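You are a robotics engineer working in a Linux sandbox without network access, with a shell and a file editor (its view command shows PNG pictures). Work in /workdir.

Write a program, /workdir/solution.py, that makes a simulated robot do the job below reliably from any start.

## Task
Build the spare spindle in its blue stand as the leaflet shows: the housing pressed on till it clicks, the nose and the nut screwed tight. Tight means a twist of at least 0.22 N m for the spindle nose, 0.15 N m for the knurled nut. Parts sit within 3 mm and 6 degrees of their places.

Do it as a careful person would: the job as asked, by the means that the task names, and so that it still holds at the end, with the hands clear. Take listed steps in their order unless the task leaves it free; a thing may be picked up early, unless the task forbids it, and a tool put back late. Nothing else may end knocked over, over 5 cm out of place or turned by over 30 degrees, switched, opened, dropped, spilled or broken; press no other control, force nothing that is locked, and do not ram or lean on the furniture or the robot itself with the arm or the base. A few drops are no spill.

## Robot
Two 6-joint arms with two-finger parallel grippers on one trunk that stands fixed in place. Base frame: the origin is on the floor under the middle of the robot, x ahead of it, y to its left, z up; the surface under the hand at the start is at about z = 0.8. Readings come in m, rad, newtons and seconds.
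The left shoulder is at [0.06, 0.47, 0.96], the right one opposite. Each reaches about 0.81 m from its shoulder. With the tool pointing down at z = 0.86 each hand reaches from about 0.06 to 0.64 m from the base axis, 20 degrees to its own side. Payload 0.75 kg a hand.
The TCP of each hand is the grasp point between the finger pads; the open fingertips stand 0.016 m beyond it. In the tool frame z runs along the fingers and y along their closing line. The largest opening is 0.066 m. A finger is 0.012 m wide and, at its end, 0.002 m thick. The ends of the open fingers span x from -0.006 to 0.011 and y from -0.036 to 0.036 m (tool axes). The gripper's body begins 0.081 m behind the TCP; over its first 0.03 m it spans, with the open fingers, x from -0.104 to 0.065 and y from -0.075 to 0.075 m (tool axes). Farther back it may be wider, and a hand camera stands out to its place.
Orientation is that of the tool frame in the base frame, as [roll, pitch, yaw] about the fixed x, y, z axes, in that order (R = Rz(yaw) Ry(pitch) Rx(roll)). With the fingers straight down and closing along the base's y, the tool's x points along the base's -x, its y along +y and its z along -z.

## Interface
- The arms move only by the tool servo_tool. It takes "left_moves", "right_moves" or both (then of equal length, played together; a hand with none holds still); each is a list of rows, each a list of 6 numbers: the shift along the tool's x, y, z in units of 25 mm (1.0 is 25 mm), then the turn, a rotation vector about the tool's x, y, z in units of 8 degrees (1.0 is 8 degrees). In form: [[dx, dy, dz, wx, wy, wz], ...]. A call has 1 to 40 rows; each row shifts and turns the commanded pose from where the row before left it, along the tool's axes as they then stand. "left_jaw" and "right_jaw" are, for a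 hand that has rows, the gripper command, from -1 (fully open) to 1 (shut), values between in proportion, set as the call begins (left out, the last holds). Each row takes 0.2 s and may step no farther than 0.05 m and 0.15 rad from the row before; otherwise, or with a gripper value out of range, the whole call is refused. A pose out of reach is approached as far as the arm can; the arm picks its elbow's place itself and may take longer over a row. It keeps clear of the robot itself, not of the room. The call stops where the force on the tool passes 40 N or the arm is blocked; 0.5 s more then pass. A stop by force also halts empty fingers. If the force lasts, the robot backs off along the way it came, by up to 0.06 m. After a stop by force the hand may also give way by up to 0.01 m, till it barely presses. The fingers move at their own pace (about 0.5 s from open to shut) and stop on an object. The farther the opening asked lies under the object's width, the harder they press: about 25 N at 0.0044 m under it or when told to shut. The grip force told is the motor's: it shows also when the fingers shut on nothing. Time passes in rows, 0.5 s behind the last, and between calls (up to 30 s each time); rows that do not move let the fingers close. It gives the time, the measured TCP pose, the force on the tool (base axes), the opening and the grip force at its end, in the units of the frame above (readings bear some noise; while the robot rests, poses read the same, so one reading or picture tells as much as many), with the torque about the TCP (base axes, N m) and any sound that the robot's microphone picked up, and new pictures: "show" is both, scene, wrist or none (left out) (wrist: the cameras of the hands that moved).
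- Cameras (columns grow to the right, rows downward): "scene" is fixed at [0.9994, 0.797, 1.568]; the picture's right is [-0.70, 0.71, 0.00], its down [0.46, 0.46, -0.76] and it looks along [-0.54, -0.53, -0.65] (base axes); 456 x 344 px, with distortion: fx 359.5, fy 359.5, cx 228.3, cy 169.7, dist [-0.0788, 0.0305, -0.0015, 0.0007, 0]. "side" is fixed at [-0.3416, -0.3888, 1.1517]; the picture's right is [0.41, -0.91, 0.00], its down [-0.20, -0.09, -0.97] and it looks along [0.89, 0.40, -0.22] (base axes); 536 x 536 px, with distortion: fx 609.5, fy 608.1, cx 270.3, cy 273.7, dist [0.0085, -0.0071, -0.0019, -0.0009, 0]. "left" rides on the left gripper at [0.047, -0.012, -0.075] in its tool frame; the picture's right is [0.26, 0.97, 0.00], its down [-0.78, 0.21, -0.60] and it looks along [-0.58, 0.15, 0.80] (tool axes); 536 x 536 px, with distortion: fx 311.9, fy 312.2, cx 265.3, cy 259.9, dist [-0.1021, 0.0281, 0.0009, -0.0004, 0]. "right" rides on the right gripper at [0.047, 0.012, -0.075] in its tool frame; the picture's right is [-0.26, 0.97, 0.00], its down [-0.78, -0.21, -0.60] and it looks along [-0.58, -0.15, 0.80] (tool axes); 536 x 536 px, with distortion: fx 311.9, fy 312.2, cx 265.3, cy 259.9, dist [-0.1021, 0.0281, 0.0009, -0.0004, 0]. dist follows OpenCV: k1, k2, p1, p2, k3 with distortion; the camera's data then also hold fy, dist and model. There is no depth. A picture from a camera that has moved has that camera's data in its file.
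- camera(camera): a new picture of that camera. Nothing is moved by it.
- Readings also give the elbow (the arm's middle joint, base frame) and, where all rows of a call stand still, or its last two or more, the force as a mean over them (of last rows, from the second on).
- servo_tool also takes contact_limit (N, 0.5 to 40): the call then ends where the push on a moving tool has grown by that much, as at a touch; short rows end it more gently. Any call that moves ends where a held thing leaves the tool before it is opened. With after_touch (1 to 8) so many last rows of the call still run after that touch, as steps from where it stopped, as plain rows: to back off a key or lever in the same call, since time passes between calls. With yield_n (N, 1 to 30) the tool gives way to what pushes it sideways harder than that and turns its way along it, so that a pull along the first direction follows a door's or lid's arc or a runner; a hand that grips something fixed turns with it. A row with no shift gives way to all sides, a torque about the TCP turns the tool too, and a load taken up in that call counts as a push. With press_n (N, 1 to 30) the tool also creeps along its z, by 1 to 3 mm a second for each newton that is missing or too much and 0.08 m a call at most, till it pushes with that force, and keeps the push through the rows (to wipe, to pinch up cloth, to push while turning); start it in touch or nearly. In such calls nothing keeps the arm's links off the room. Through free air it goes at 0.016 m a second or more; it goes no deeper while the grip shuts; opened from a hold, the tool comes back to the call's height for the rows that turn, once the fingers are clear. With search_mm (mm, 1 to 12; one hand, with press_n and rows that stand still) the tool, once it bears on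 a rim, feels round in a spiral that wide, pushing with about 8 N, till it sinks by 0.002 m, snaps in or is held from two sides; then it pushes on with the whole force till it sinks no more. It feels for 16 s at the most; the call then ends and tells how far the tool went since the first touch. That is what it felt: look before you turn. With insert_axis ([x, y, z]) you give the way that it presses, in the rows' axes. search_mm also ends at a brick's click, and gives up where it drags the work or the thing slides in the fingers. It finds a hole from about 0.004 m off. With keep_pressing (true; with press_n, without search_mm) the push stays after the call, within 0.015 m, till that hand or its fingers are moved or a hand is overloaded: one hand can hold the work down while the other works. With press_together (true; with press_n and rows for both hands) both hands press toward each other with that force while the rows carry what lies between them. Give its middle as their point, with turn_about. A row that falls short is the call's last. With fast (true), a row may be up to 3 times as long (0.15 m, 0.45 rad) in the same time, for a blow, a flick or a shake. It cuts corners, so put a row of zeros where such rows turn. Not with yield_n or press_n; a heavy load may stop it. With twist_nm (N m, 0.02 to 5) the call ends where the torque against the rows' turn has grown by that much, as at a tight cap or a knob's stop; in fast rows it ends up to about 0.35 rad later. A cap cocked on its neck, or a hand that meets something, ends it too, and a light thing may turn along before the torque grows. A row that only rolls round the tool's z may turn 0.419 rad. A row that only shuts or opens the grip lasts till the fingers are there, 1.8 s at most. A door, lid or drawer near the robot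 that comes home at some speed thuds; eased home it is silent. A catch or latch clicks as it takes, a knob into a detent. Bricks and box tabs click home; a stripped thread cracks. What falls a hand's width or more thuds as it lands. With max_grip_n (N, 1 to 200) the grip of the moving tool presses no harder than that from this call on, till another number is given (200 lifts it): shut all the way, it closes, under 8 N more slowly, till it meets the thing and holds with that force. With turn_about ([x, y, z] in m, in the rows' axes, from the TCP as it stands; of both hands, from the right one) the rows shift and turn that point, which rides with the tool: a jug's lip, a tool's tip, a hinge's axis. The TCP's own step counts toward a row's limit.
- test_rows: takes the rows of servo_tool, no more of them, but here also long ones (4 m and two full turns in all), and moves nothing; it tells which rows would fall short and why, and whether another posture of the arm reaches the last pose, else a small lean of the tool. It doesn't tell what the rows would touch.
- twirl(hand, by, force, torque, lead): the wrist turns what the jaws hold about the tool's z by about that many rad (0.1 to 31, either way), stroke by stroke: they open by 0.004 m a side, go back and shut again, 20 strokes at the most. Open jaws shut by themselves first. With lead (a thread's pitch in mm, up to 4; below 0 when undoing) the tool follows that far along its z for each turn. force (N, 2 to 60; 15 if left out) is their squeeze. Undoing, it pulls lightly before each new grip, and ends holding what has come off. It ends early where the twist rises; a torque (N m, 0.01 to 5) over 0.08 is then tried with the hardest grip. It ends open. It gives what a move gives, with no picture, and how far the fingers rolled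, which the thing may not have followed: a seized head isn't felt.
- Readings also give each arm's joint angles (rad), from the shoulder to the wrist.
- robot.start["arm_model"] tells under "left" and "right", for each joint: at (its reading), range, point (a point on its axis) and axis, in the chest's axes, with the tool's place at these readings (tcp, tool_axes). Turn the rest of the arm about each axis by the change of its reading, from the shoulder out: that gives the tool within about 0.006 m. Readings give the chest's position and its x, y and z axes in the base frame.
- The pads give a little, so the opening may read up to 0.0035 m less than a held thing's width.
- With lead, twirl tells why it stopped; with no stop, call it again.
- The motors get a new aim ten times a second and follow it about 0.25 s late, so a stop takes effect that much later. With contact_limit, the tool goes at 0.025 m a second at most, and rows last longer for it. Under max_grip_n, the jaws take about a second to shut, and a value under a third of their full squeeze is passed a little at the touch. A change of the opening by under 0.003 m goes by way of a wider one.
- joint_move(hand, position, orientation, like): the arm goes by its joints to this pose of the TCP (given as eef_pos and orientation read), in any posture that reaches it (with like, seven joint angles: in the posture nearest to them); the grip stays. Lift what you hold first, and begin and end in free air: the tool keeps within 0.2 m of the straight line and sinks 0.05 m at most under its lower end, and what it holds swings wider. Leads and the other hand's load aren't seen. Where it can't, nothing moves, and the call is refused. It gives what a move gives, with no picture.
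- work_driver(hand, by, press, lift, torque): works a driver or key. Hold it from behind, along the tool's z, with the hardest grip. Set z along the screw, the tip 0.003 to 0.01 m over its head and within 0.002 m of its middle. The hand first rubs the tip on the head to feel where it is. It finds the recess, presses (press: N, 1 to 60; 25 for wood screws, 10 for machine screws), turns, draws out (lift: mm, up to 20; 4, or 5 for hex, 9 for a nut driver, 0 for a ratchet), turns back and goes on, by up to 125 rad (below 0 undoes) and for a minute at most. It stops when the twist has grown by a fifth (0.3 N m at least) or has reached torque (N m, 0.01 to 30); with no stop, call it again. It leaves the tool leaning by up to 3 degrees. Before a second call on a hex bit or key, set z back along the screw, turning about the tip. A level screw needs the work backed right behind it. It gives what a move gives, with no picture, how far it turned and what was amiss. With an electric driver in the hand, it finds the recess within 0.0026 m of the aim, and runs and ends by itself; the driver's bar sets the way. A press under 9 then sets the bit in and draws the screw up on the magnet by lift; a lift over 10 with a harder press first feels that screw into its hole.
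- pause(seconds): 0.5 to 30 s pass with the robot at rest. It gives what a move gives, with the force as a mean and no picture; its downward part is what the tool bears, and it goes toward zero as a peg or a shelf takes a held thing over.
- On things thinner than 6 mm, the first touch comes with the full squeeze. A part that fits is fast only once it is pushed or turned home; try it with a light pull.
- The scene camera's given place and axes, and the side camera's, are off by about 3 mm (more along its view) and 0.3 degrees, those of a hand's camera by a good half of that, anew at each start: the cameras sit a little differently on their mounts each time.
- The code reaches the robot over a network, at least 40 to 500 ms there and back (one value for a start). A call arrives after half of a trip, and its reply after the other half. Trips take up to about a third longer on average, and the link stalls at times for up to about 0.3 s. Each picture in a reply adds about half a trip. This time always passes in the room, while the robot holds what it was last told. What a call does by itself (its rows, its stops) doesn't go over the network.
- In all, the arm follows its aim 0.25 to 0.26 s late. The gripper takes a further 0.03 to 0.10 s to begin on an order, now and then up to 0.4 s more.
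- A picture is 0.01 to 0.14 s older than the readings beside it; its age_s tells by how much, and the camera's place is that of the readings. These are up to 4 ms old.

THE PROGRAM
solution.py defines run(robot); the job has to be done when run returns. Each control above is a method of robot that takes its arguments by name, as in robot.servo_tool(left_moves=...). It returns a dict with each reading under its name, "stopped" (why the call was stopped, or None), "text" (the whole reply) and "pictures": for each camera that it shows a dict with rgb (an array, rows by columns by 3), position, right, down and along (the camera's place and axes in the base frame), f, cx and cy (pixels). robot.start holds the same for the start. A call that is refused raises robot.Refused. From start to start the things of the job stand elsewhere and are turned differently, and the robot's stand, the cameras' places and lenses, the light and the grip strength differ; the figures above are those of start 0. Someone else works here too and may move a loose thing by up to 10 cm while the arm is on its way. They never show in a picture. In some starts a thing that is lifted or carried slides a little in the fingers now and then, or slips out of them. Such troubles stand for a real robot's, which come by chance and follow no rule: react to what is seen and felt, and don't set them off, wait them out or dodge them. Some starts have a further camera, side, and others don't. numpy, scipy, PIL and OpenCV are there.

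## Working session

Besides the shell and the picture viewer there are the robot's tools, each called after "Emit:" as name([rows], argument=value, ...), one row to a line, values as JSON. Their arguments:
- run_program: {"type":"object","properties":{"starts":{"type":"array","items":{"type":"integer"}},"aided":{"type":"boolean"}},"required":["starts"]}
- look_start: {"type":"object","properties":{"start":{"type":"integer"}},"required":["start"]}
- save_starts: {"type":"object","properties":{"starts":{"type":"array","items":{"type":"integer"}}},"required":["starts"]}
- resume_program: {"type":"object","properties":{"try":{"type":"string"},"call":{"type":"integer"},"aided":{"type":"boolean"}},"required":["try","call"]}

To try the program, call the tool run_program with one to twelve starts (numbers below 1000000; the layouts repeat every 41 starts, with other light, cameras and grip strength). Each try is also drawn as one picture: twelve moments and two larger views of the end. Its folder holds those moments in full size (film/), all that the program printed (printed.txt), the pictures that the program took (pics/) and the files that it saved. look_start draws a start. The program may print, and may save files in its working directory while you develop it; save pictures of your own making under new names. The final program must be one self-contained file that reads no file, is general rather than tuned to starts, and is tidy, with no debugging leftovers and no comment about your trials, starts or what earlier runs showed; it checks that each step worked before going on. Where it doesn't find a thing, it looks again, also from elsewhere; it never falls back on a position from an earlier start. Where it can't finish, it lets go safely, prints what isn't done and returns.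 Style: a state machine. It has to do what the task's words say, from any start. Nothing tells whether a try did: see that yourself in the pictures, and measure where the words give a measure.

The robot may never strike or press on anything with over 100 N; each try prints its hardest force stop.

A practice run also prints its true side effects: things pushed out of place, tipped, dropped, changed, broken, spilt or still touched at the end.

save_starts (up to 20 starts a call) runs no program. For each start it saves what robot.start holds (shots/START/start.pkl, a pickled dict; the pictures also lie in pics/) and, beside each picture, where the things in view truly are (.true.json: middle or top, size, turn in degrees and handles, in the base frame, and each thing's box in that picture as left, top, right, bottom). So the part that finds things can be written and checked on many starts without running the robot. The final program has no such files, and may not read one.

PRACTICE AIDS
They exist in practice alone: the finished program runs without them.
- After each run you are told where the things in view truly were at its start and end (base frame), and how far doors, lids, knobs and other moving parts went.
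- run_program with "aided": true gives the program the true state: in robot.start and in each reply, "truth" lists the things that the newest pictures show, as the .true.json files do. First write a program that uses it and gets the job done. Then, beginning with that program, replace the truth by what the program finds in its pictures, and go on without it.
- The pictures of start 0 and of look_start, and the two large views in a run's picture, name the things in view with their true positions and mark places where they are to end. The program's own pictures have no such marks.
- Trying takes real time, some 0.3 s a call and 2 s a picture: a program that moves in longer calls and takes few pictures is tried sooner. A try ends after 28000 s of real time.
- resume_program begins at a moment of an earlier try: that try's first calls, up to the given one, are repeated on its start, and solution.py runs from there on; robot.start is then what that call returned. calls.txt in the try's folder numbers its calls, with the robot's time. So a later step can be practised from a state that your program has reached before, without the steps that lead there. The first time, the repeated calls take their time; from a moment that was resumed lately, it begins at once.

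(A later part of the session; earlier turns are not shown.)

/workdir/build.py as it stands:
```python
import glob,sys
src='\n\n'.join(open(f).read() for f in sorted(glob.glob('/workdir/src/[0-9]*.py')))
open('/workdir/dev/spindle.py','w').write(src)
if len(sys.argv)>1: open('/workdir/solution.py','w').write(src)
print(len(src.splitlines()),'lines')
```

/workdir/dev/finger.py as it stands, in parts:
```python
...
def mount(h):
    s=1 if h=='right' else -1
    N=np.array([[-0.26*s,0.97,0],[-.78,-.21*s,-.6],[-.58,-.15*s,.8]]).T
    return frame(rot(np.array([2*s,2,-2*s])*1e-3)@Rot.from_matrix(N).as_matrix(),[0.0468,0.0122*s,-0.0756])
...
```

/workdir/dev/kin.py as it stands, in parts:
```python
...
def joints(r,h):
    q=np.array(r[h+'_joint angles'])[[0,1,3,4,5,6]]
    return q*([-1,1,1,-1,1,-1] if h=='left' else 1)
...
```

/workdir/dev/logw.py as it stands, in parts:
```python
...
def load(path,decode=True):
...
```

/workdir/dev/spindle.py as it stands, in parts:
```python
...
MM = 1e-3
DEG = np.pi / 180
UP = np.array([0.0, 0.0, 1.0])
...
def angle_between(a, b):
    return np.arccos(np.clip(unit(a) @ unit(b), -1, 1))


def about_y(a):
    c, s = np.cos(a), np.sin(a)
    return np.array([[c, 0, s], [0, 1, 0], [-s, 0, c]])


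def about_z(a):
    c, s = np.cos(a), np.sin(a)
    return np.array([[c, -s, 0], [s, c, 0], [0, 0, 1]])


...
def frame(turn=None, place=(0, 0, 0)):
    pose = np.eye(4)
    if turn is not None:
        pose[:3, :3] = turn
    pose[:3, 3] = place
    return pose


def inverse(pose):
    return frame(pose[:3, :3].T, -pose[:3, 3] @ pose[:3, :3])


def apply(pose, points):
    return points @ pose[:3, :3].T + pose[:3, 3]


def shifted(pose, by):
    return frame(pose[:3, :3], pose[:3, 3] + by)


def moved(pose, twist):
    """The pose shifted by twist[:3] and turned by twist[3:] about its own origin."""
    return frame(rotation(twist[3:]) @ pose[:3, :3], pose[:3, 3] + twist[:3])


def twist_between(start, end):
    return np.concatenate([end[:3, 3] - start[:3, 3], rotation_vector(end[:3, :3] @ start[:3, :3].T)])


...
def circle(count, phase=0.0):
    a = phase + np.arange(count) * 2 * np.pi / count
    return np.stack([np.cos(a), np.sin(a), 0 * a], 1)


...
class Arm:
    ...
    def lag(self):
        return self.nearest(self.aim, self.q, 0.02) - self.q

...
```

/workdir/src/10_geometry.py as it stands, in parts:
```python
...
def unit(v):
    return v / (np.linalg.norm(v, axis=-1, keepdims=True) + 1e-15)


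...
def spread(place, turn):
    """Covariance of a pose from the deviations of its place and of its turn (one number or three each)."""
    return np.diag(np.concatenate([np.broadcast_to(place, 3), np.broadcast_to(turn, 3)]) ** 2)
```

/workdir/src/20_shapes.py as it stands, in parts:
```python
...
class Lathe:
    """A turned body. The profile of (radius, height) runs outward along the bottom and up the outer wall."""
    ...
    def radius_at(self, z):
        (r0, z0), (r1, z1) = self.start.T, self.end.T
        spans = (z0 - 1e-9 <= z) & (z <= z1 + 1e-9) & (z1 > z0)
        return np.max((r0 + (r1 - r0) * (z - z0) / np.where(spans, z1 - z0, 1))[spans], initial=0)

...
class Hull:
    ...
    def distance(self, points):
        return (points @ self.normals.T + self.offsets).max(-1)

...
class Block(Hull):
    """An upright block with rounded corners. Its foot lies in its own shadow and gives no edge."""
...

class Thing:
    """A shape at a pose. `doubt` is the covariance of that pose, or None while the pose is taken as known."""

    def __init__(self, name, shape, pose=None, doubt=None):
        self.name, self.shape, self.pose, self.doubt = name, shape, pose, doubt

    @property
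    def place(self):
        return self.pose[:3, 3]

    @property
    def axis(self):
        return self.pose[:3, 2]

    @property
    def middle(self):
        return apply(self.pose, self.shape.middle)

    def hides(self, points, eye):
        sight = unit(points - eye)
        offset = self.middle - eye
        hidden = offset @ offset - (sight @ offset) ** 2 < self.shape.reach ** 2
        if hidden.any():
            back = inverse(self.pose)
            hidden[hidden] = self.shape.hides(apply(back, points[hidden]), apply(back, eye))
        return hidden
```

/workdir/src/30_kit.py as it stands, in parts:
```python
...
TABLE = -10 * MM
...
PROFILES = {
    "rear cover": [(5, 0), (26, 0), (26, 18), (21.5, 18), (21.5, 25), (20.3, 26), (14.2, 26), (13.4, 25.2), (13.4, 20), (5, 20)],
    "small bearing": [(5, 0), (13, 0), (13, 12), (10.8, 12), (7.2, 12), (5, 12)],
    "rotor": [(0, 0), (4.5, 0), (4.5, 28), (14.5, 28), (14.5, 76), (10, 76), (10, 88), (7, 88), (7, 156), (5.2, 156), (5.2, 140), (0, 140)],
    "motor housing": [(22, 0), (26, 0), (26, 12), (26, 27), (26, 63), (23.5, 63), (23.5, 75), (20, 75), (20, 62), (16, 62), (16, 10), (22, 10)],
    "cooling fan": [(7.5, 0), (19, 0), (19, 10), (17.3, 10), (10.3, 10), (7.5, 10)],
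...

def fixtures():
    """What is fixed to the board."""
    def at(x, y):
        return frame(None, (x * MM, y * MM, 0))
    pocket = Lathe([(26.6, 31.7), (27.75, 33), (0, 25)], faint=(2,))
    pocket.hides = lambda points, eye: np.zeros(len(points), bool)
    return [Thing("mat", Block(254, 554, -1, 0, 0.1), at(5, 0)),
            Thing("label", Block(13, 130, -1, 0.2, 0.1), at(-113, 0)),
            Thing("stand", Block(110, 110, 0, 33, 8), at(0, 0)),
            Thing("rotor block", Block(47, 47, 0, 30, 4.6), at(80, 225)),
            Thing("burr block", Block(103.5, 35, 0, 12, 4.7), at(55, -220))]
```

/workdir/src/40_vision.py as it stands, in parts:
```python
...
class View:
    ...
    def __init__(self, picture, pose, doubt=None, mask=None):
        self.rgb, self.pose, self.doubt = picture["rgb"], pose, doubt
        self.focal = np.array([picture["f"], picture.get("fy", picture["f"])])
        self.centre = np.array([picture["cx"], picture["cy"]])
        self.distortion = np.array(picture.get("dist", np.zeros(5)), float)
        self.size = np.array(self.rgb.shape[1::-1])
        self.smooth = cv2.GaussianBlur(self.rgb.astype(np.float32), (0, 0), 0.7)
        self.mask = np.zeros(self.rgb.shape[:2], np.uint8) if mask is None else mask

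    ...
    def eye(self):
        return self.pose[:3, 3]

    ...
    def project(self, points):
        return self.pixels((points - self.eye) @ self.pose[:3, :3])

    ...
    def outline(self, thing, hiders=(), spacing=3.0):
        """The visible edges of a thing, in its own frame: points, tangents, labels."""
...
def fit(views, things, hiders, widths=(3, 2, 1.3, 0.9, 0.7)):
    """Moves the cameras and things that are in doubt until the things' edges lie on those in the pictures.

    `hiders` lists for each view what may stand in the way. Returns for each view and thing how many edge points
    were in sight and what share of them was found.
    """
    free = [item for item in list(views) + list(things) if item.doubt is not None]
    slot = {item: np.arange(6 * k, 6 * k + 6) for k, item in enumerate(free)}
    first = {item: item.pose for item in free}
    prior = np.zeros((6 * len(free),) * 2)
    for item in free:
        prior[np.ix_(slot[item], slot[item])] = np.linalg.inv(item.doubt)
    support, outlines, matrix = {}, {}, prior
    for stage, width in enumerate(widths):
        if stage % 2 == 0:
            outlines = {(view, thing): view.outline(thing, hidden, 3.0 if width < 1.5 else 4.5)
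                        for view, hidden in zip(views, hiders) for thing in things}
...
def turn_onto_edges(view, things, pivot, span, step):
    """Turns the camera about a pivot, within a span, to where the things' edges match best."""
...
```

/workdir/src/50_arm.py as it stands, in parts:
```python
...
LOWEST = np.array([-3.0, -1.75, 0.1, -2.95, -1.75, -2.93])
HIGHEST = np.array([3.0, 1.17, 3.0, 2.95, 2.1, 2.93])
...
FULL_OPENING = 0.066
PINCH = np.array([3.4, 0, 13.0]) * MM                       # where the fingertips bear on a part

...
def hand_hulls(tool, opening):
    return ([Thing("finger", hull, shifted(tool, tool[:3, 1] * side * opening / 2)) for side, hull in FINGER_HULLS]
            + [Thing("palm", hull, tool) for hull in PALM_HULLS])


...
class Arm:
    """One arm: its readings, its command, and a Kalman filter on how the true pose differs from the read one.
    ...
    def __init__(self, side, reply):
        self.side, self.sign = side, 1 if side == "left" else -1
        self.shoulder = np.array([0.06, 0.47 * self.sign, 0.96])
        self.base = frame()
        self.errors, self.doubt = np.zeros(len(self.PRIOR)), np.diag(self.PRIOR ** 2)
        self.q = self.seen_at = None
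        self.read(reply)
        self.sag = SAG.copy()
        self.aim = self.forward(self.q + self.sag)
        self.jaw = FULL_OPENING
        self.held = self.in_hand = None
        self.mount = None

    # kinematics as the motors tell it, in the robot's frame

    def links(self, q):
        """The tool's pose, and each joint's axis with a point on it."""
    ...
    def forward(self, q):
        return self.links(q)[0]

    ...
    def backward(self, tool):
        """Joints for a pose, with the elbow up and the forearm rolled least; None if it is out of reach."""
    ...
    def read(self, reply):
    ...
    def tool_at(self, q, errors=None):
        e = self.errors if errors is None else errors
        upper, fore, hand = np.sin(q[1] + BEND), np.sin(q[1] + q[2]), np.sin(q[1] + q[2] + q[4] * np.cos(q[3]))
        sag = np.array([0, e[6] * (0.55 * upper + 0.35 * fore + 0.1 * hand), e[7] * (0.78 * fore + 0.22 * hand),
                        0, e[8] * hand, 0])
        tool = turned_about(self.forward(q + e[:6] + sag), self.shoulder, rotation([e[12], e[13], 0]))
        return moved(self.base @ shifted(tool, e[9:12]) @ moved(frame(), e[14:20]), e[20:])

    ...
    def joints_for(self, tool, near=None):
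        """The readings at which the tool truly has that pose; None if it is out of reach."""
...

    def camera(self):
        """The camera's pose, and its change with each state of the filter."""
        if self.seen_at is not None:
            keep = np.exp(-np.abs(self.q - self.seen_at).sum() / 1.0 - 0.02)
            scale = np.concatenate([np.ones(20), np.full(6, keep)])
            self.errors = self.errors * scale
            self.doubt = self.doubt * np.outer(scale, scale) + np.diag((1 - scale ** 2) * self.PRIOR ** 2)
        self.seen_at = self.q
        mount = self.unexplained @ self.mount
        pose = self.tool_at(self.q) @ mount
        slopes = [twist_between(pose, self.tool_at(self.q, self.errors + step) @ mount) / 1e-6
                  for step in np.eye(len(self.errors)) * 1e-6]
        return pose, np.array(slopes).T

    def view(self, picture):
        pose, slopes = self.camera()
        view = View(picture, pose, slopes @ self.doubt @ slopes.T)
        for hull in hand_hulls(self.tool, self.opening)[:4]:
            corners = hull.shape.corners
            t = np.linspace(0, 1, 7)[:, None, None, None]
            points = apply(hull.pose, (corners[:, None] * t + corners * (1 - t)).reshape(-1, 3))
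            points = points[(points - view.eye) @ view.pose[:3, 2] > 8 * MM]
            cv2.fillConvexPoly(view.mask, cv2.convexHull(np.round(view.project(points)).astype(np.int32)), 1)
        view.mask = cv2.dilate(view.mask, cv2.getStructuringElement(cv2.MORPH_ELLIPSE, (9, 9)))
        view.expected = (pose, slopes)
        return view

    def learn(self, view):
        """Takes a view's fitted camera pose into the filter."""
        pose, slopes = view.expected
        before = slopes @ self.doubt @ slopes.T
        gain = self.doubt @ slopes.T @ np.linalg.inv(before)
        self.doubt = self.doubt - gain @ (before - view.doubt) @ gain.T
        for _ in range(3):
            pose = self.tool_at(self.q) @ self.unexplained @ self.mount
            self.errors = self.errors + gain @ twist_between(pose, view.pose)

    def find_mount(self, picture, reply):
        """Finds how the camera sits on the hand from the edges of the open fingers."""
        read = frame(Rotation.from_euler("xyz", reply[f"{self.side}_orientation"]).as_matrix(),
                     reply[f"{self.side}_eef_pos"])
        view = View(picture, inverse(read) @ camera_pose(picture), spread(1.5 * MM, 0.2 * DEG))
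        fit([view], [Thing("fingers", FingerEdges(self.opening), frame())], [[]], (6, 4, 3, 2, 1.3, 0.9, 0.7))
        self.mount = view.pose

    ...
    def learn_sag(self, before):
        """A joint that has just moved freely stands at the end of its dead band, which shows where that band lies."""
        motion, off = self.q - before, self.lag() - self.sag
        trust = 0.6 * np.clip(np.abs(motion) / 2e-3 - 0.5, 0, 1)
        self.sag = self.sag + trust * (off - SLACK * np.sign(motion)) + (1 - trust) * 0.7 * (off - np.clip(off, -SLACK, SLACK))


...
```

```bash
cd /workdir/src
python - <<'E'
import re
s=open('20_shapes.py').read()
s=s.replace('''class Thing:''','''class Stand(Block):
    """The blue block with its round pocket."""

    def __init__(self):
        super().__init__(110, 110, 0, 33, 8)
        self.pocket = Lathe([(27.75, 33), (26.6, 31.7), (26.6, 25)], faint=(2,))
        self.pocket.corner_normal[:] = (-0.7, 0.7)
        self.pocket.walls = []

    def edges(self, eye, step):
        rims = self.pocket.edges(eye, step)
        rims[3] = rims[3] + 1
        return [np.concatenate(pair) for pair in zip(super().edges(eye, step), rims)]

    def hides(self, points, eye):
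        (mouth, _), (wall, level), (_, floor) = self.pocket.start
        within = (np.hypot(points[:, 0], points[:, 1]) < mouth) & (points[:, 2] > floor)
        out = points + (eye - points) * np.maximum((level - points[:, 2:]) / (eye[2] - points[:, 2:]), 0)
        walled = (np.hypot(out[:, 0], out[:, 1]) > wall) & (points[:, 2] < level)
        return np.where(within, walled, super().hides(points, eye))


class Thing:''')
open('20_shapes.py','w').write(s)
s=open('30_kit.py').read()
s=s.replace('''    pocket = Lathe([(26.6, 31.7), (27.75, 33), (0, 25)], faint=(2,))
    pocket.hides = lambda points, eye: np.zeros(len(points), bool)
''','').replace('Block(110, 110, 0, 33, 8)','Stand()').replace('''Thing("mat", Block(254, 554, -1, 0, 0.1), at(5, 0)),''','''Thing("board", Block(260, 560, -10, -0.5, 0.1), at(5, 0)),
            Thing("mat", Block(254, 554, -1, 0, 0.1), at(5, 0)),''')
s=s.replace('''def fixtures''','''# name: height of the grip on the part, height of its foot when it first meets its seat, and when it is home
PLACES = {
    "rear cover": (13, 33, 25),
    "small bearing": (9.5, 51, 45),
    "rotor": (66, 57, 29),
    "motor housing": (50, 185, 43),
    "cooling fan": (6, 185, 117),
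    "large bearing": (8, 185, 127),
    "spindle nose": (11, 185, 106),
    "dust ring": (5.5, 185, 142),
    "brass collet": (14, 185, 169),
    "long trimming burr": (28, 187, 160),
    "knurled nut": (11, 210, 168),
}


class Part(Thing):
    def __init__(self, name):
        super().__init__(name, Lathe(PROFILES[name]))
        self.grip, self.entry, self.seat = np.array(PLACES[name]) * MM
        self.width = 2 * self.shape.radius_at(self.grip)


def fixtures''')
open('30_kit.py','w').write(s)
s=open('50_arm.py').read()
s=s.replace("PINCH = np.array([3.4, 0, 13.0]) * MM ","PINCH = np.array([4.0, 0, 15.0]) * MM ")
open('50_arm.py','w').write(s)
E
cat > 60_cell.py <<'E'
# ---------------------------------------------------------------- the robot at the bench

class Trouble(Exception):
    """A step did not work."""


class Cell:
    """Both arms and what is known of the things around them."""

    def __init__(self, robot):
        self.robot = robot
        self.arms = [Arm(side, robot.start) for side in ("left", "right")]
        self.fixtures = fixtures()
        self.parts = {name: Part(name) for name in PROFILES}
        self.obstacles = []
        self.sounds = ""

    def other(self, arm):
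        return self.arms[arm is self.arms[0]]

    def known_parts(self):
        return [part for part in self.parts.values() if part.pose is not None]

    # calls

    def take(self, reply):
        for arm in self.arms:
            arm.read(reply)
            if arm.held:
                arm.held.pose = arm.tool @ arm.in_hand
        return reply

    def servo(self, rows, **options):
        """Plays rows for one or both arms, with the jaws as last wished."""
        length = max(len(r) for r in rows.values())
        rows = {arm: r + [[0.0] * 6] * (length - len(r)) for arm, r in rows.items()}
        jaws = {f"{arm.side}_jaw": float(np.clip(1 - 2 * arm.jaw / FULL_OPENING, -1, 1)) for arm in rows}
        for first in range(0, length, 40):
            moves = {f"{arm.side}_moves": r[first:first + 40] for arm, r in rows.items()}
            reply = self.take(self.robot.servo_tool(**moves, **jaws, **options))
            if reply["stopped"]:
                for arm in rows:
                    arm.aim = arm.forward(arm.q + arm.sag)
                break
        return reply

    def follow(self, paths, pace=0.8, push=(0, 0, 0, 0, 0, 0), free=True, **options):
        """Moves arms along paths of joints. `push` is the force and torque that the tool should bring to bear."""
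        rows = {arm: arm.rows(path, pace, (np.reshape(push, (2, 3)) @ arm.base[:3, :3]).ravel())
                for arm, path in paths.items()}
        before = {arm: ([arm.q] + list(path))[-2] for arm, path in paths.items()}
        reply = self.servo(rows, **options)
        if free and not reply["stopped"]:
            for arm in paths:
                arm.learn_sag(before[arm])
        return reply

    def line(self, arm, goal, step=10 * MM):
        """Joints along the straight line from the tool's pose to the goal."""
        start = arm.tool
        twist = twist_between(start, goal)
        count = 1 + int(max(np.linalg.norm(twist[:3]) / step, np.linalg.norm(twist[3:]) / 0.2))
        path = [arm.q]
        for share in np.arange(1, count + 1) / count:
            path.append(arm.joints_for(moved(start, twist * share) @ inverse(arm.unexplained), path[-1]))
        return path[1:]

    def slide(self, arm, goal, **options):
        return self.follow({arm: self.line(arm, goal)}, **options)

    def settle(self, arm, goal, point=PINCH, within=0.5 * MM, tries=6):
        """Brings a point of the tool to its place in the goal pose, in spite of the joints' friction."""
        for _ in range(tries):
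            miss = apply(goal, point) - apply(arm.tool, point)
            turn = np.linalg.norm(twist_between(arm.tool, goal)[3:])
            if np.linalg.norm(miss * (1, 1, 0.6)) < within and turn < 0.8 * DEG:
                return True
            self.slide(arm, goal if turn > 0.5 * DEG else shifted(arm.tool, miss))
        return False

    def set_jaw(self, arm, opening, rows=3):
        arm.jaw = opening
        return self.servo({arm: [[0.0] * 6] * rows})

    # looking

    def views(self, *arms):
        pictures = self.servo({arm: [[0.0] * 6] for arm in arms}, show="wrist")["pictures"]
        return {arm: arm.view(pictures[arm.side]) for arm in arms}

    def hiders(self, arm):
        other = self.other(arm)
        return self.fixtures + self.known_parts() + hand_hulls(other.tool, other.opening)

    def measure(self, views, things=(), widths=(3, 2, 1.3, 0.9, 0.7)):
        """Fits the cameras to the fixtures, and those of the things that are in doubt to the pictures."""
        support = fit(list(views.values()), self.fixtures + list(things), [self.hiders(arm) for arm in views], widths)
        for arm, view in views.items():
            arm.learn(view)
        for arm in self.arms:
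            if arm.held in things:
                arm.in_hand = inverse(arm.tool) @ arm.held.pose
        return support

    def calibrate(self, views):
        for arm, view in views.items():
            unsure = np.sqrt(np.diag(view.doubt)[3:].max())
            if unsure > 0.4 * DEG:
                span = min(7 * DEG, 3 * unsure)
                turn_onto_edges(view, self.fixtures, arm.tool[:3, 3], span, span / 7)
                found, view.pose = view.pose, view.expected[0]
                view.start = found
        return self.measure(views, (), (7, 5, 4, 3, 2, 1.3, 0.9, 0.7))

    # keeping clear

    def cloud(self, arm, leaving_out=()):
        """Points (x, y, z, radius) of all that the arm has to keep clear of."""
        other = self.other(arm)
        things = [t for t in self.fixtures[3:] + self.known_parts() if t is not arm.held and t not in leaving_out]
        points = np.vstack([apply(thing.pose, thing.shape.cloud) for thing in things])
        return np.vstack([np.column_stack([points, np.zeros(len(points))]), other.spheres(other.q)] + self.obstacles)

    def clearance(self, arm, q, cloud, opening=None, carrying=True):
        """How far the hand, the forearm and what is held keep from the cloud, the board and the table."""
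        tool = arm.tool_at(q)
        near = cloud[np.linalg.norm(cloud[:, :3] - apply(tool, UP * -0.08), axis=1) - cloud[:, 3] < 0.2]
        gaps = [0.05]
        for hull in hand_hulls(tool, arm.opening if opening is None else opening):
            margin = 0 if hull.name == "finger" else 3 * MM
            gaps.append(height_over_bench(apply(hull.pose, hull.shape.corners)) - margin)
            if len(near):
                gaps.append((hull.shape.distance(apply(inverse(hull.pose), near[:, :3])) - near[:, 3]).min() - margin)
        if carrying and arm.held:
            shape, pose = arm.held.shape, tool @ arm.in_hand
            gaps.append(height_over_bench(apply(pose, shape.cloud)))
            if len(near):
                local = apply(inverse(pose), near[:, :3]) - shape.middle
                gap = np.maximum(np.hypot(local[:, 0], local[:, 1]) - shape.radius, abs(local[:, 2]) - shape.middle[2])
                gaps.append((gap - near[:, 3]).min())
        high = cloud[cloud[:, 2] + cloud[:, 3] > 0.05]
        forearm = arm.spheres(q)[:6]
        gaps.append((np.linalg.norm(high[:, None, :3] - forearm[:, :3], axis=2) - high[:, 3:] - forearm[:, 3]).min())
        return min(gaps)

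    def route(self, arm, goal):
        """A path of joints to the goal that keeps clear, over the top of things if need be; None if there is none."""
        cloud = self.cloud(arm)
        ends = [self.clearance(arm, q, cloud) for q in (arm.q, goal)]
        lengths = np.array([0.55, 0.55, 0.45, 0.15, 0.2, 0.08])

        def raised(q, by):
            return np.clip(q + by * np.array([0, -1, 0.15, 0, 0.85, 0]), LOWEST, HIGHEST)

        def clear(path):
            for a, b in zip([arm.q] + path, path):
                for share in np.linspace(0, 1, 2 + int(np.abs(b - a) @ lengths / 0.02))[1:]:
                    q = a + share * (b - a)
                    wanted = min([0.02] + [gap - MM + 0.15 * np.linalg.norm((q - end) * lengths)
                                           for gap, end in zip(ends, (arm.q, goal))])
                    if self.clearance(arm, q, cloud) < wanted:
                        return False
            return True

        lifts = sorted(itertools.product((0, 0.15, 0.35, 0.6), repeat=2), key=sum)
        for folded, (first, last) in itertools.product((False, True), lifts):
            path = [raised(arm.q, first)] * (first > 0) + [arm.parked] * folded + [raised(goal, last)] * (last > 0) + [goal]
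            if clear(path):
                return path
        return None

    def travel(self, arm, goal):
        path = self.route(arm, goal)
        if path is None:
            raise Trouble(f"the {arm.side} arm has no clear way")
        reply = self.follow({arm: path})
        if reply["stopped"]:
            raise Trouble(f"the {arm.side} arm was stopped: {reply['stopped']}")

    def park(self, arm):
        if np.abs(arm.q - arm.parked).max() > 0.1:
            self.travel(arm, arm.parked)


def height_over_bench(points):
    outside = np.maximum(abs(points[:, 0] - 5 * MM) - 130 * MM, abs(points[:, 1]) - 280 * MM)
    return np.minimum(np.maximum(points[:, 2], outside), points[:, 2] - TABLE).min()


def leaning(point, heading, lean, pose=None):
    """The tool with its fingertips on a point of a pose's frame, leaning from that frame's axis, the camera low."""
    turn = about_z(heading) @ about_y(np.pi - lean)
    tool = frame(turn, point - turn @ PINCH)
    return tool if pose is None else pose @ tool
E
python - <<'E'
s=open('50_arm.py').read()
s=s.replace('''    def camera(self):''','''    def heading(self, point):
        """The bearing of a point from the shoulder."""
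        x, y, _ = point - apply(self.base, self.shoulder)
        return np.arctan2(y, x)

    def strain(self, q):
        """How awkward a posture is; infinite if the arm cannot take it."""
        if q is None or (q < LOWEST).any() or (q > HIGHEST).any() or q[2] < 0.52:
            return np.inf
        return (q[3] / 0.9) ** 2 + (q[5] / 2.5) ** 2 + (max(0.85 - q[2], 0) / 0.3) ** 2

    def spheres(self, q):
        """Spheres (x, y, z, radius) around the forearm and the hand."""
        tool, _, pivots = self.links(q)
        forearm = pivots[2] + np.linspace(0, 1, 6)[:, None] * (pivots[3] - pivots[2])
        hand = np.array([(0, 0, -150, 50), (0, 45, -100, 40), (0, -45, -100, 40), (35, 0, -95, 38), (-68, 0, -100, 42)]
                        + [(0, side * (self.opening / MM / 2 + y), z, r) for side in (-1, 1)
                           for y, z, r in ((15, -50, 30), (10, -18, 20), (3, 6, 12))]) * MM
        points = apply(self.base, np.vstack([forearm, apply(tool, hand[:, :3])]) + self.errors[9:12])
        return np.column_stack([points, np.concatenate([np.full(6, 0.045), hand[:, 3]])])

    def camera(self):''')
s=s.replace('''        self.mount = None
''','''        self.mount = None
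        self.parked = np.array([-0.45 * self.sign, -0.55, 2.15, 0, 1.0, 0])
''')
s=s.replace("        view.expected = (pose, slopes)\n","        view.slopes = slopes\n").replace("        pose, slopes = view.expected\n","        slopes = view.slopes\n")
open('50_arm.py','w').write(s)
s=open('40_vision.py').read()
s=s.replace('''        self.rgb, self.pose, self.doubt = picture["rgb"], pose, doubt
''','''        self.rgb, self.pose, self.expected, self.doubt = picture["rgb"], pose, pose, doubt
''').replace("first = {item: item.pose for item in free}","first = {item: item.expected if item in views else item.pose for item in free}")
open('40_vision.py','w').write(s)
s=open('60_cell.py').read()
s=s.replace('''                found, view.pose = view.pose, view.expected[0]
                view.start = found
''','')
open('60_cell.py','w').write(s)
E
cat > ../dev/devtools.py <<'E'
import sys; sys.path.insert(0,'/workdir/dev')
import os
os.environ.setdefault('OMP_NUM_THREADS','1')
import spindle; from spindle import *
from logw import Log, load
from mont import mont
import pickle, time, copy
np.set_printoptions(precision=2,suppress=True,linewidth=170)
cv2.setNumThreads(1)
COL=[(0,0,255),(0,255,0),(255,0,255),(0,255,255),(255,255,0)]
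def draw(v,things,hiders=(),scale=1,box=None,gamma=0.7,spacing=4):
    im=cv2.resize(((v.rgb[...,::-1]/255.)**gamma*255).astype(np.uint8),None,fx=scale,fy=scale,interpolation=cv2.INTER_CUBIC)
    for k,t in enumerate(things):
        P=v.outline(t,hiders,spacing)[0]
        if len(P):
            for u in (v.project(apply(t.pose,P))+0.5)*scale-0.5: cv2.circle(im,(int(u[0]*16),int(u[1]*16)),11,COL[k%5],-1,cv2.LINE_AA,4)
    if box is not None:
        x0,y0,x1,y1=[int(b*scale) for b in box]; P=400*scale; im=cv2.copyMakeBorder(im,P,P,P,P,0)[y0+P:y1+P,x0+P:x1+P]
    return im
def crop(v,things,hiders,centre,half=90,scale=3,**kw):
    u=np.clip(v.project(centre),0,535); return draw(v,things,hiders,scale,(int(u[0])-half,int(u[1])-half,int(u[0])+half,int(u[1])+half),**kw)
def truth_pose(t,part,S):
    """upright guess from a truth entry"""
    return frame(None,np.array(t['centre'])-S-part.shape.middle)
def tilt(p): return np.degrees(angle_between(p[:3,2],UP))
E
cd ..; python build.py; python - <<'E'
import sys; sys.path.insert(0,'/workdir/dev')
from devtools import *
r=pickle.load(open('shots/0/start.pkl','rb'))
class R: start=r
t=time.time(); c=Cell(R); print(time.time()-t)
for a in c.arms:
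    a.base=frame(None,[-.395,.01,-.81]); t=time.time(); a.find_mount(r['pictures'][a.side],r); print(a.mount[:3,3]*1e3,time.time()-t)
    print(a.q,a.backward(a.forward(a.q)),a.unexplained[:3,3]*1e3, a.tool_at(a.parked)[:3,3])
a=c.arms[0]
t=time.time(); v=a.view(r['pictures']['left']); print(time.time()-t)
t=time.time(); s=c.calibrate({a:v}); print(time.time()-t,[(k[1].name,x[0],round(x[1],2)) for k,x in s.items()])
im=draw(v,c.fixtures,c.fixtures); im[v.mask>0]//=2
t=time.time(); cl=c.cloud(a); print(c.clearance(a,a.q,cl),time.time()-t,len(cl)); t=time.time(); print(c.route(a,a.parked),time.time()-t)
cv2.imwrite('v/a.png',im)
E
```

```text
956 lines
0.04437851905822754
[ 45.24 -13.52 -73.2 ] 0.07720065116882324
[-1.06  0.3   1.17  0.    1.68 -1.06] [-1.06  0.3   1.17  0.    1.68 -1.06] [0. 0. 0.] [-0.07  0.35  0.26]
[ 48.23  12.61 -74.03] 0.05328106880187988
[0.87 0.07 1.35 0.   1.74 0.87] [0.87 0.07 1.35 0.   1.74 0.87] [ 0. -0.  0.] [-0.07 -0.33  0.26]
0.05306434631347656
1.204390525817871 [('board', 250, np.float64(0.7)), ('mat', 250, np.float64(0.66)), ('label', 88, np.float64(0.85)), ('stand', 153, np.float64(0.8)), ('rotor block', 51, np.float64(0.64)), ('burr block', 0, 0.0)]
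0.05 0.0022869110107421875 1287
[array([-0.45, -0.55,  2.15,  0.  ,  1.  ,  0.  ])] 0.0893867015838623
```

View /workdir/v/a.png

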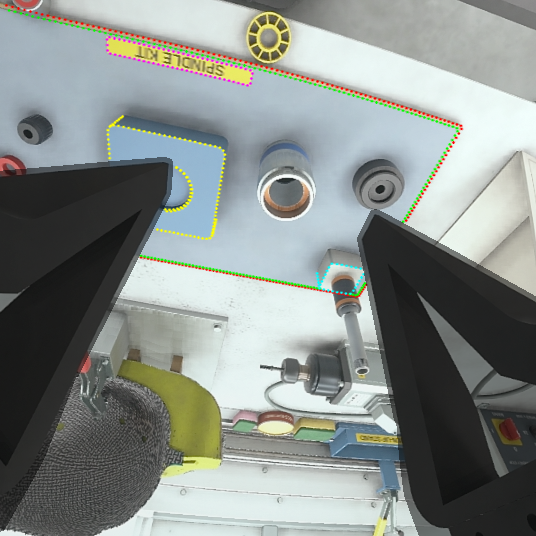

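```bash
cd /workdir/src
cat > 70_skills.py <<'E'
# ---------------------------------------------------------------- skills

def note(*words):
    pass


def vantage(cell, arm, focus, slope, distance, aside=20 * DEG, heading=None):
    """Joints from which the arm's camera looks down that slope at the focus; None if there are none.

    `aside` is the line of sight's angle from the fingers: up to 24 degrees it passes ahead of them, beyond that between.
    """
    sight = unit(np.array([-np.sin(aside), 0.1 * arm.sign, np.cos(aside)]))
    heading = arm.heading(focus) if heading is None else heading
    cloud, options = cell.cloud(arm), []
    for turn, tilt, back in itertools.product(np.arange(-3, 4), (0, 1, -1, 2, 3), (0, 1, 2, 3)):
        axes = about_z(heading + turn * 15 * DEG) @ about_y(np.pi / 2 + slope - tilt * 8 * DEG + aside)
        tool = frame(axes, focus - axes @ (sight * (distance + back * 0.03) + arm.mount[:3, 3]))
        cost = 0.3 * turn ** 2 + 0.4 * tilt ** 2 + 0.7 * back ** 2 + arm.strain(arm.backward(inverse(arm.base) @ tool))
        options.append((cost, tool))
    for cost, tool in sorted(options, key=lambda option: option[0])[:60]:
        q = arm.joints_for(tool)
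        if cost + arm.strain(q) < np.inf and cell.clearance(arm, q, cloud) > 15 * MM:
            return q
    return None


def best_placing(cell, arm, part, in_hand, poses, leaving_out=()):
    """The cheapest turn about the part's axis at which the arm can hold it in each of the poses: (cost, turn)."""
    cloud, options = cell.cloud(arm, [part, *leaving_out]), []
    for turn in np.arange(36) * 10 * DEG:
        tools = [pose @ frame(about_z(turn)) @ inverse(in_hand) for pose in poses]
        options.append((max(arm.strain(arm.backward(inverse(arm.base) @ tool)) for tool in tools), turn, tools))
    for cost, turn, tools in sorted(options, key=lambda option: option[0])[:12]:
        joints = [arm.joints_for(tool) for tool in tools] if cost < np.inf else [None]
        if all(arm.strain(q) < np.inf and cell.clearance(arm, q, cloud, part.width + 4 * MM, False) > 0 for q in joints):
            return cost, turn
    return np.inf, None


def gripping(part, heading, lean):
    return leaning(UP * part.grip, heading, lean, part.pose)


def before_grip(tool):
    return shifted(tool, 25 * MM * (UP - tool[:3, 2]))


def wide_opening(part):
    return min(FULL_OPENING, part.width + 14 * MM)


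def best_grip(cell, arm, part, lean):
    """The cheapest heading from which the arm can take the part at that lean: (cost, heading)."""
    cloud, options = cell.cloud(arm, [part]), []
    for heading in np.arange(36) * 10 * DEG:
        tool = gripping(part, heading, lean)
        options.append((max(arm.strain(arm.backward(inverse(arm.base) @ t)) for t in (tool, before_grip(tool))), heading))
    best = (np.inf, None)
    for cost, heading in sorted(options):
        if cost >= best[0]:
            break
        tool = gripping(part, heading, lean)
        joints = [arm.joints_for(t) for t in (tool, before_grip(tool))]
        if max(arm.strain(q) for q in joints) < np.inf:
            gap = min(cell.clearance(arm, q, cloud, wide_opening(part)) for q in joints)
            if gap > 0.5 * MM:
                best = min(best, (cost + max(0, 1 - gap / (3 * MM)), heading))
    return best


def examine(cell, arm, part, place, turn):
    """Fits a loose part anew in the arm's picture; returns the share of its edges that was found."""
    views = cell.views(arm)
    part.doubt = spread(place, turn)
    wide = place * 312 / np.linalg.norm(part.middle - views[arm].eye)
    support = cell.measure(views, [part], [w for w in (9, 6.5, 4.5) if w < 1.5 * wide] + [3, 2, 1.3, 0.9, 0.7])
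    note("examine", views, part, support)
    part.doubt = None
    return support[views[arm], part][1]


def pick(cell, arm, part, heading, lean):
    arm.jaw = wide_opening(part)
    cell.travel(arm, arm.joints_for(before_grip(gripping(part, heading, lean))))
    examine(cell, arm, part, 2 * MM, 3 * DEG)
    tool = gripping(part, heading, lean)
    cell.slide(arm, shifted(tool, UP * 6 * MM), pace=0.4)
    examine(cell, arm, part, 1 * MM, 2 * DEG)
    cell.settle(arm, gripping(part, heading, lean), within=0.8 * MM)
    cell.set_jaw(arm, 0)
    note("gripped", arm, part)
    arm.held, arm.in_hand = part, inverse(arm.tool) @ part.pose
    cell.slide(arm, shifted(arm.tool, UP * 45 * MM), pace=0.3)
    examine(cell, arm, part, 1.5 * MM, 4 * DEG)
    note("lifted", arm, part)
E
cd ..; python build.py
cat >> dev/devtools.py <<'E'
class Dev:
    """logging, pictures and checkpoints for practice runs"""
    def __init__(s,robot):
        s.robot=Log(robot); s.f=open('notes.txt','w'); s.k=0; s.name=os.path.basename(os.getcwd()); s.start=int(s.name.split('start')[1].split('_')[0]); s.cell=None; s.n0=0
        spindle.note=s.note; os.makedirs('my',exist_ok=True); s.t0=time.time(); s.S=None; s.fits=open('fits.pkl','wb')
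    def p(s,*a): print(f'[{s.robot.n+s.n0}]',*a,file=s.f,flush=True)
    def note(s,what,*a):
        c=s.cell
        if a and isinstance(a[0],dict):
            views,part,support=a[:3]; s.k+=1; ims=[]; things=[t for v,t in support if v is list(views.values())[0]]
            for arm,v in views.items():
                ims.append(crop(v,things[::-1],c.hiders(arm),part.middle,134,2)); 
            cv2.imwrite(f'my/{s.k:03d}_{what}.jpg',np.hstack(ims))
            pickle.dump(dict(n=s.robot.n,k=s.k,what=what,part=part.name,views={a_.side:(v.pose,np.packbits(v.mask),a_.tool,a_.opening) for a_,v in views.items()},things={t.name:t.pose for t in c.known_parts()}),s.fits); s.fits.flush()
            s.p(f'#{s.k}',what,part.name,part.place*1e3,'tilt',(part.axis[:2]*57.3).round(1),' '.join(f'{t.name.split()[-1]}:{n}/{w:.2f}' for (v,t),(n,w) in support.items() if n and (isinstance(t,Part) or t.name=='stand')),*a[3:])
        elif a and isinstance(a[0],Arm):
            arm=a[0]; x=''
            if arm.held: G=arm.in_hand; x=f'grip pt {(apply(G,UP*arm.held.grip)-PINCH)*1e3} lean {np.degrees(np.arctan2(-G[0,2],-G[2,2])):.1f} side {np.degrees(G[1,2]):.1f}'
            s.p(what,arm.side,f'open {arm.opening*1e3:.1f}','pinch',apply(arm.tool,PINCH)*1e3,'F',arm.force,x,*[y for y in a[1:] if not isinstance(y,Thing)])
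        else: s.p(what,*a)
    def save(s,label,extra=None):
        c=s.cell; r=s.robot.pause(seconds=0.5); c.take(r); c.robot=None; os.makedirs('/workdir/ckpt',exist_ok=True)
        pickle.dump((c,label,extra,s.robot.n+s.n0,s.S),open(f"/workdir/ckpt/{s.start}_{r['time_s']:.1f}.pkl",'wb')); c.robot=s.robot
        s.p('CHECKPOINT',label,'call',s.robot.n+s.n0,'time',r['time_s'],'real',round(time.time()-s.t0),'cpu',round(time.process_time()))
    def load(s):
        t=s.robot.start['time_s']
        if t<0.5: return None
        import glob
        f=min(glob.glob(f'/workdir/ckpt/{s.start}_*.pkl'),key=lambda f:abs(float(f.split('_')[-1][:-4])-t)); print('resuming',f,t)
        c,label,extra,s.n0,s.S=pickle.load(open(f,'rb')); c.robot=s.robot; s.cell=c
        for n,p in c.parts.items():
            q=Part(n); q.pose=p.pose; p.__dict__.update({k:v for k,v in q.__dict__.items() if k in('shape','grip','entry','seat','width')})
        return label,extra
    def truth(s,names,cams=('scene',)):
        T={}
        for cam in cams: T.update({t['name']:t for t in s.robot.camera(camera=cam).get('truth',[])})
        for n in names:
            if n in T: s.p('TRUTH',n,(np.array(T[n]['centre'])-s.S-s.cell.parts[n].shape.middle)*1e3,'tilt',T[n]['tilt'],'yaw',T[n]['yaw'],(np.array(T[n]['foot_top_z'])-0.81)*1e3)
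        return T
def start_truth(start):
    import json,glob
    T={}
    for k in range(start%41,41,41):
        for f in glob.glob(f'/workdir/shots/{k}/pics/*.true.json'): T.update({t['name']:t for t in json.load(open(f))['things']})
    return T
def aided_setup(d):
    robot=d.robot; c=d.cell=Cell(robot); T=start_truth(d.start); d.S=np.r_[T['spindle build stand']['centre'][:2],0.81]
    for a in c.arms: a.base=frame(None,-d.S)
    for n,p in c.parts.items():
        if n in T: p.pose=truth_pose(T[n],p,d.S)
        else: d.p('no truth for',n)
    pics=c.servo({a:[[0.]*6] for a in c.arms},show='wrist')
    for a in c.arms: a.find_mount(pics['pictures'][a.side],pics)
    for a in c.arms:
        robot.tag='setup'
        r=c.take(robot.joint_move(hand=a.side,position=a.forward(a.parked)[:3,3].tolist(),orientation=Rotation.from_matrix(a.forward(a.parked)[:3,:3]).as_euler('xyz').tolist())); a.aim=a.forward(a.parked)
    for a in c.arms:
        for focus,slope,dist,dh in (((0,0.06*a.sign,0),55,0.30,0),((0,0,0.02),40,0.2,0.4),((0,0.17*a.sign,0),50,0.25,-0.3)):
            f=np.array(focus); c.travel(a,vantage(c,a,f,slope*DEG,dist,heading=a.heading(f)+dh*a.sign)); v=c.views(a); sup=c.calibrate(v)
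            d.note('calib',v,Thing('stand',c.fixtures[3].shape,frame()),sup,(twist_between(v[a].expected,v[a].pose)*1e3).round(1))
        c.park(a)
    return c
E
cat > solution.py <<'E'
import sys; sys.path.insert(0,'/workdir/dev')
from devtools import *
def run(robot):
    d=Dev(robot); st=d.load()
    c=d.cell if st else aided_setup(d)
    if not st: d.save('setup')
    part=c.parts['rear cover']; lean=35*DEG
    opts=[(best_grip(c,a,part,lean),a) for a in c.arms]; d.p(opts); (cost,heading),arm=min(opts,key=lambda o:o[0][0])
    pick(c,arm,part,heading,lean)
    d.truth(['rear cover'],[arm.side])
    seat=frame(None,UP*part.seat); hover=frame(None,UP*(part.entry+5*MM))
    cost,turn=best_placing(c,arm,part,arm.in_hand,[seat,hover]); d.p(cost,turn)
    tool=lambda z:frame(about_z(turn),UP*z)@inverse(arm.in_hand)
    c.travel(arm,arm.joints_for(tool(part.entry+20*MM)))
    c.slide(arm,tool(part.entry+5*MM),pace=0.3)
    o=c.other(arm); c.travel(o,vantage(c,o,UP*part.entry,28*DEG,0.18))
    for i in range(3):
        v=c.views(arm,o); part.doubt=spread(1.5*MM,2*DEG); sup=c.measure(v,[part]); part.doubt=None; d.note('align',v,part,sup); d.note('hand',arm)
        n=d.robot.n; ok=c.settle(arm,tool(part.entry+3*MM),point=arm.in_hand[:3,3],within=0.4*MM); d.p('settle',ok,d.robot.n-n,part.place*1e3,part.axis[:2]*57.3)
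    d.save('hover')
    for z in np.arange(part.entry+1*MM,part.seat-8*MM,-2*MM):
        c.slide(arm,tool(z),free=False); d.p(round(z*1e3),part.place*1e3,part.axis[:2]*57.3,'F',arm.force,'lag',(arm.lag()-arm.sag)*1e3)
    v=c.views(arm,o); part.doubt=spread(1.5*MM,2*DEG); sup=c.measure(v,[part]); part.doubt=None; d.note('down',v,part,sup); d.note('hand',arm)
    arm.held=None; r=c.set_jaw(arm,wide_opening(part)); d.p(r['text'][-300:])
    c.slide(arm,before_grip(arm.tool),pace=0.3)
    v=c.views(arm,o); part.doubt=spread(1.5*MM,2*DEG); sup=c.measure(v,[part]); part.doubt=None; d.note('left',v,part,sup)
    d.truth(['rear cover'],[arm.side]); d.save('cover')
E
```

```text
1053 lines
```

Emit:
run_program(starts=[1], aided=true)

```text
start 1: the program ran to its end; ended at 107 s after 61 calls; force stops 1, the hardest at 40 N; side effects: none; picture: runs/012_start1/film.png
truly, at the start (base frame, m): rear cover middle [0.294, -0.126, 0.823], turned 50.0 degrees; small bearing middle [0.42, 0.235, 0.816], turned 82.0 degrees; rotor middle [0.475, 0.215, 0.89], turned -90.0 degrees; cooling fan middle [0.31, 0.171, 0.815], turned 92.0 degrees; large bearing middle [0.282, 0.015, 0.816], turned 177.0 degrees; dust ring middle [0.285, -0.266, 0.814], turned -29.0 degrees; brass collet middle [0.357, -0.306, 0.806], turned -49.0 degrees; long trimming burr middle [0.485, -0.23, 0.835], turned -90.0 degrees; motor housing middle [0.425, 0.156, 0.847], turned 11.0 degrees; spindle nose middle [0.397, -0.149, 0.828], turned -118.0 degrees; knurled nut middle [0.392, 0.077, 0.821], turned 30.0 degrees; spindle build stand middle [0.395, -0.01, 0.826], turned -90.0 degrees; spindle kit board middle [0.4, -0.01, 0.82], turned -90.0 degrees; spindle leaflet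 middle [0.4, 0.532, 0.933], turned -90.0 degrees; toggle clamp lever middle [0.629, -0.097, 0.917], turned to -0.0 degrees (shut 0.0, open 62.0); black router burr middle [0.69, 0.181, 0.85], turned 0.0 degrees
truly, at the end (base frame, m): rear cover middle [0.395, -0.011, 0.848], turned 71.0 degrees; small bearing middle [0.42, 0.235, 0.816], turned 82.0 degrees; rotor middle [0.475, 0.215, 0.89], turned -90.0 degrees; cooling fan middle [0.31, 0.171, 0.815], turned 92.0 degrees; large bearing middle [0.282, 0.015, 0.816], turned 177.0 degrees; dust ring middle [0.285, -0.266, 0.814], turned -29.0 degrees; brass collet middle [0.357, -0.306, 0.806], turned -49.0 degrees; long trimming burr middle [0.485, -0.23, 0.835], turned -90.0 degrees; motor housing middle [0.425, 0.156, 0.847], turned 11.0 degrees; spindle nose middle [0.397, -0.149, 0.828], turned -118.0 degrees; knurled nut middle [0.392, 0.077, 0.821], turned 30.0 degrees; spindle build stand middle [0.395, -0.01, 0.826], turned -90.0 degrees; spindle kit board middle [0.4, -0.01, 0.82], turned -90.0 degrees; toggle clamp lever middle [0.629, -0.097, 0.917], turned to -0.0 degrees (shut 0.0, open 62.0); black router burr middle [0.69, 0.181, 0.85], turned 0.0 degrees; collet nut middle [0.69, 0.208, 0.85], turned 0.0 degrees
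truly, parts that move: toggle clamp lever turns from 0 (shut) to 62 (open) degrees: -0 at the start, -0 to -0 on the way, -0 at the end
```

```bash
cd /workdir; cat runs/012*/notes.txt
```

```text
[5] #1 calib stand [0. 0. 0.] tilt [0. 0.] stand:248/0.75 [ -4.5   0.5   2.3 -53.8  -7.2 -42.2]
[7] #2 calib stand [0. 0. 0.] tilt [0. 0.] stand:401/0.67 [ 2.2  0.7 -0.4  8.4  3.3  2.4]
[9] #3 calib stand [0. 0. 0.] tilt [0. 0.] stand:159/0.73 [-2.1 -0.2 -0.5  1.6 -1.5  0.3]
[12] #4 calib stand [0. 0. 0.] tilt [0. 0.] stand:258/0.77 [ -5.7   2.7   0.8  46.7   8.1 -40.7]
[14] #5 calib stand [0. 0. 0.] tilt [0. 0.] stand:354/0.71 [ 0.6 -1.1 -1.1 -5.1 -1.  -1.2]
[16] #6 calib stand [0. 0. 0.] tilt [0. 0.] stand:191/0.74 [-0.7  0.4  0.4  0.2 -0.3 -3.2]
[18] CHECKPOINT setup call 18 time 45.3 real 40 cpu 9
[18] [((np.float64(0.002202131770900885), np.float64(5.061454830783556)), <spindle.Arm object at 0x7fd4592da270>), ((np.float64(1.2067518661337573), np.float64(5.235987755982989)), <spindle.Arm object at 0x7fd4598e7890>)]
[20] #7 examine rear cover [-100.77 -116.79   -0.38] tilt [-0.5  0.6] stand:50/0.81 cover:538/0.60
[22] #8 examine rear cover [-100.44 -116.65   -0.41] tilt [-0.6  0.6] cover:645/0.59
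[26] gripped left open 51.0 pinch [ -99.99 -116.53   12.87] F [-0.9  1.2  1. ] 
[28] #9 examine rear cover [ -99.39 -114.68   34.19] tilt [-0.5 -0.4] stand:11/0.82 cover:619/0.55
[28] lifted left open 50.9 pinch [ -99.73 -114.64   47.39] F [-0.6 -0.3 -4. ] grip pt [-0.05  0.17  0.27] lean 34.5 side -0.2
[29] TRUTH rear cover [-100. -114.   35.] tilt 1 yaw 50.0 [34. 62.]
[29] 0.032254180842156824 0.3490658503988659
[33] #10 align rear cover [-0.82  1.   36.97] tilt [ 0.1 -0.2] stand:375/0.66 cover:623/0.57 stand:244/0.79 cover:246/0.63
[33] hand left open 50.9 pinch [-0.17  0.22 49.79] F [ 0.3 -1.1  1. ] grip pt [ 0.69 -0.01 -0.71] lean 35.0 side 0.1
[39] settle False 6 [-0.15  0.24 34.98] [0.3  0.01]
[40] #11 align rear cover [ 0.21  0.66 35.61] tilt [ 0.4 -0. ] stand:380/0.68 cover:625/0.57 stand:240/0.79 cover:247/0.63
[40] hand left open 50.9 pinch [ 1.08 -0.21 48.36] F [-0.5 -0.2 -3.8] grip pt [ 0.81 -0.05 -0.87] lean 35.1 side 0.1
[42] settle True 2 [ 0.1   0.35 35.96] [ 0.2  -0.04]
[43] #12 align rear cover [-0.59  0.04 35.88] tilt [ 0.3 -0.1] stand:380/0.66 cover:623/0.58 stand:242/0.79 cover:247/0.63
[43] hand left open 50.9 pinch [ 0.32 -0.89 48.61] F [-0.9  0.2 -0.4] grip pt [ 0.86 -0.05 -0.93] lean 35.1 side 0.1
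[45] settle True 2 [-0.16 -0.16 36.51] [ 0.64 -0.06]
[46] CHECKPOINT hover call 46 time 89.2 real 87 cpu 14
[47] 34 [ 0.11  0.53 34.21] [-0.12  0.08] F [ 1.7 -1.3  1.4] lag [ -3.93  18.4    3.42   6.93   0.43 -11.21]
[48] 32 [ 0.13  0.34 34.09] [-0.28  0.06] F [-1.2  3.6  0.1] lag [ -2.34  21.41 -11.63  -1.02   1.86  -3.06]
[49] 30 [ 0.01 -1.65 33.4 ] [-0.26  0.61] F [-2.1  2.6  0.6] lag [  1.54  21.77 -10.54  -3.34   3.54   0.49]
[50] 28 [ 1.1  -2.22 32.96] [-0.59  0.59] F [0.1 0.9 0. ] lag [ 2.28 22.43 -5.66  6.68 12.32 -8.73]
[51] 26 [-0.55  1.06 27.54] [-0.3   0.02] F [ 1.4 -2.9  0.4] lag [ 1.04 23.12 -0.72 -9.12  8.76  7.54]
[52] 24 [-0.27 -0.15 27.04] [-0.26  0.38] F [-2.1  2.  -0.5] lag [  3.28  24.05 -14.64  -6.7    4.13   7.88]
[53] 22 [-0.27 -0.16 25.55] [-0.15  0.4 ] F [-2.6  3.6  1.2] lag [  1.78  24.72 -13.51  -1.85   8.6    3.77]
[54] 20 [ 0.17 -0.44 25.23] [-0.36  0.36] F [-5.5  6.8  4.1] lag [  1.4   26.65 -11.34  -3.22  -1.71   4.02]
[55] 18 [ 0.18 -0.52 25.12] [-0.43  0.3 ] F [-5.7  7.   5.6] lag [  3.92  29.65  -9.51 -10.2   -8.59   8.6 ]
[56] #13 down rear cover [ 0.42 -0.56 25.  ] tilt [-0.4  0.4] stand:409/0.71 cover:546/0.62 stand:214/0.79 cover:210/0.69
[56] hand left open 50.9 pinch [ 1.15 -1.36 37.77] F [-6.3  7.8  7.5] grip pt [ 0.85 -0.05 -0.89] lean 35.2 side 0.2
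[57]  angles: [0.89, 0.098, 0.0, 2.044, 0.017, 0.243, -0.082]
right_elbow: [0.1169, -0.4016, 1.2548]
left joints allow a turn about the tool's z of: [3.316, -2.793]
chest position: [0.0001, -0.0001, 0.96]
chest axes: [[1.0, 0.0, 0.0], [0.0, 1.0, 0.0], [0.0, 0.0, 1.0]]
stops so far: 1, the hardest at 40 N
[59] #14 left rear cover [ 0.38 -0.61 25.08] tilt [-0.5  0.6] stand:388/0.76 cover:523/0.63 stand:272/0.80 cover:322/0.68
[60] TRUTH rear cover [ 0. -1. 25.] tilt 0 yaw 71.0 [25. 51.]
[61] CHECKPOINT cover call 61 time 107.2 real 112 cpu 16
```

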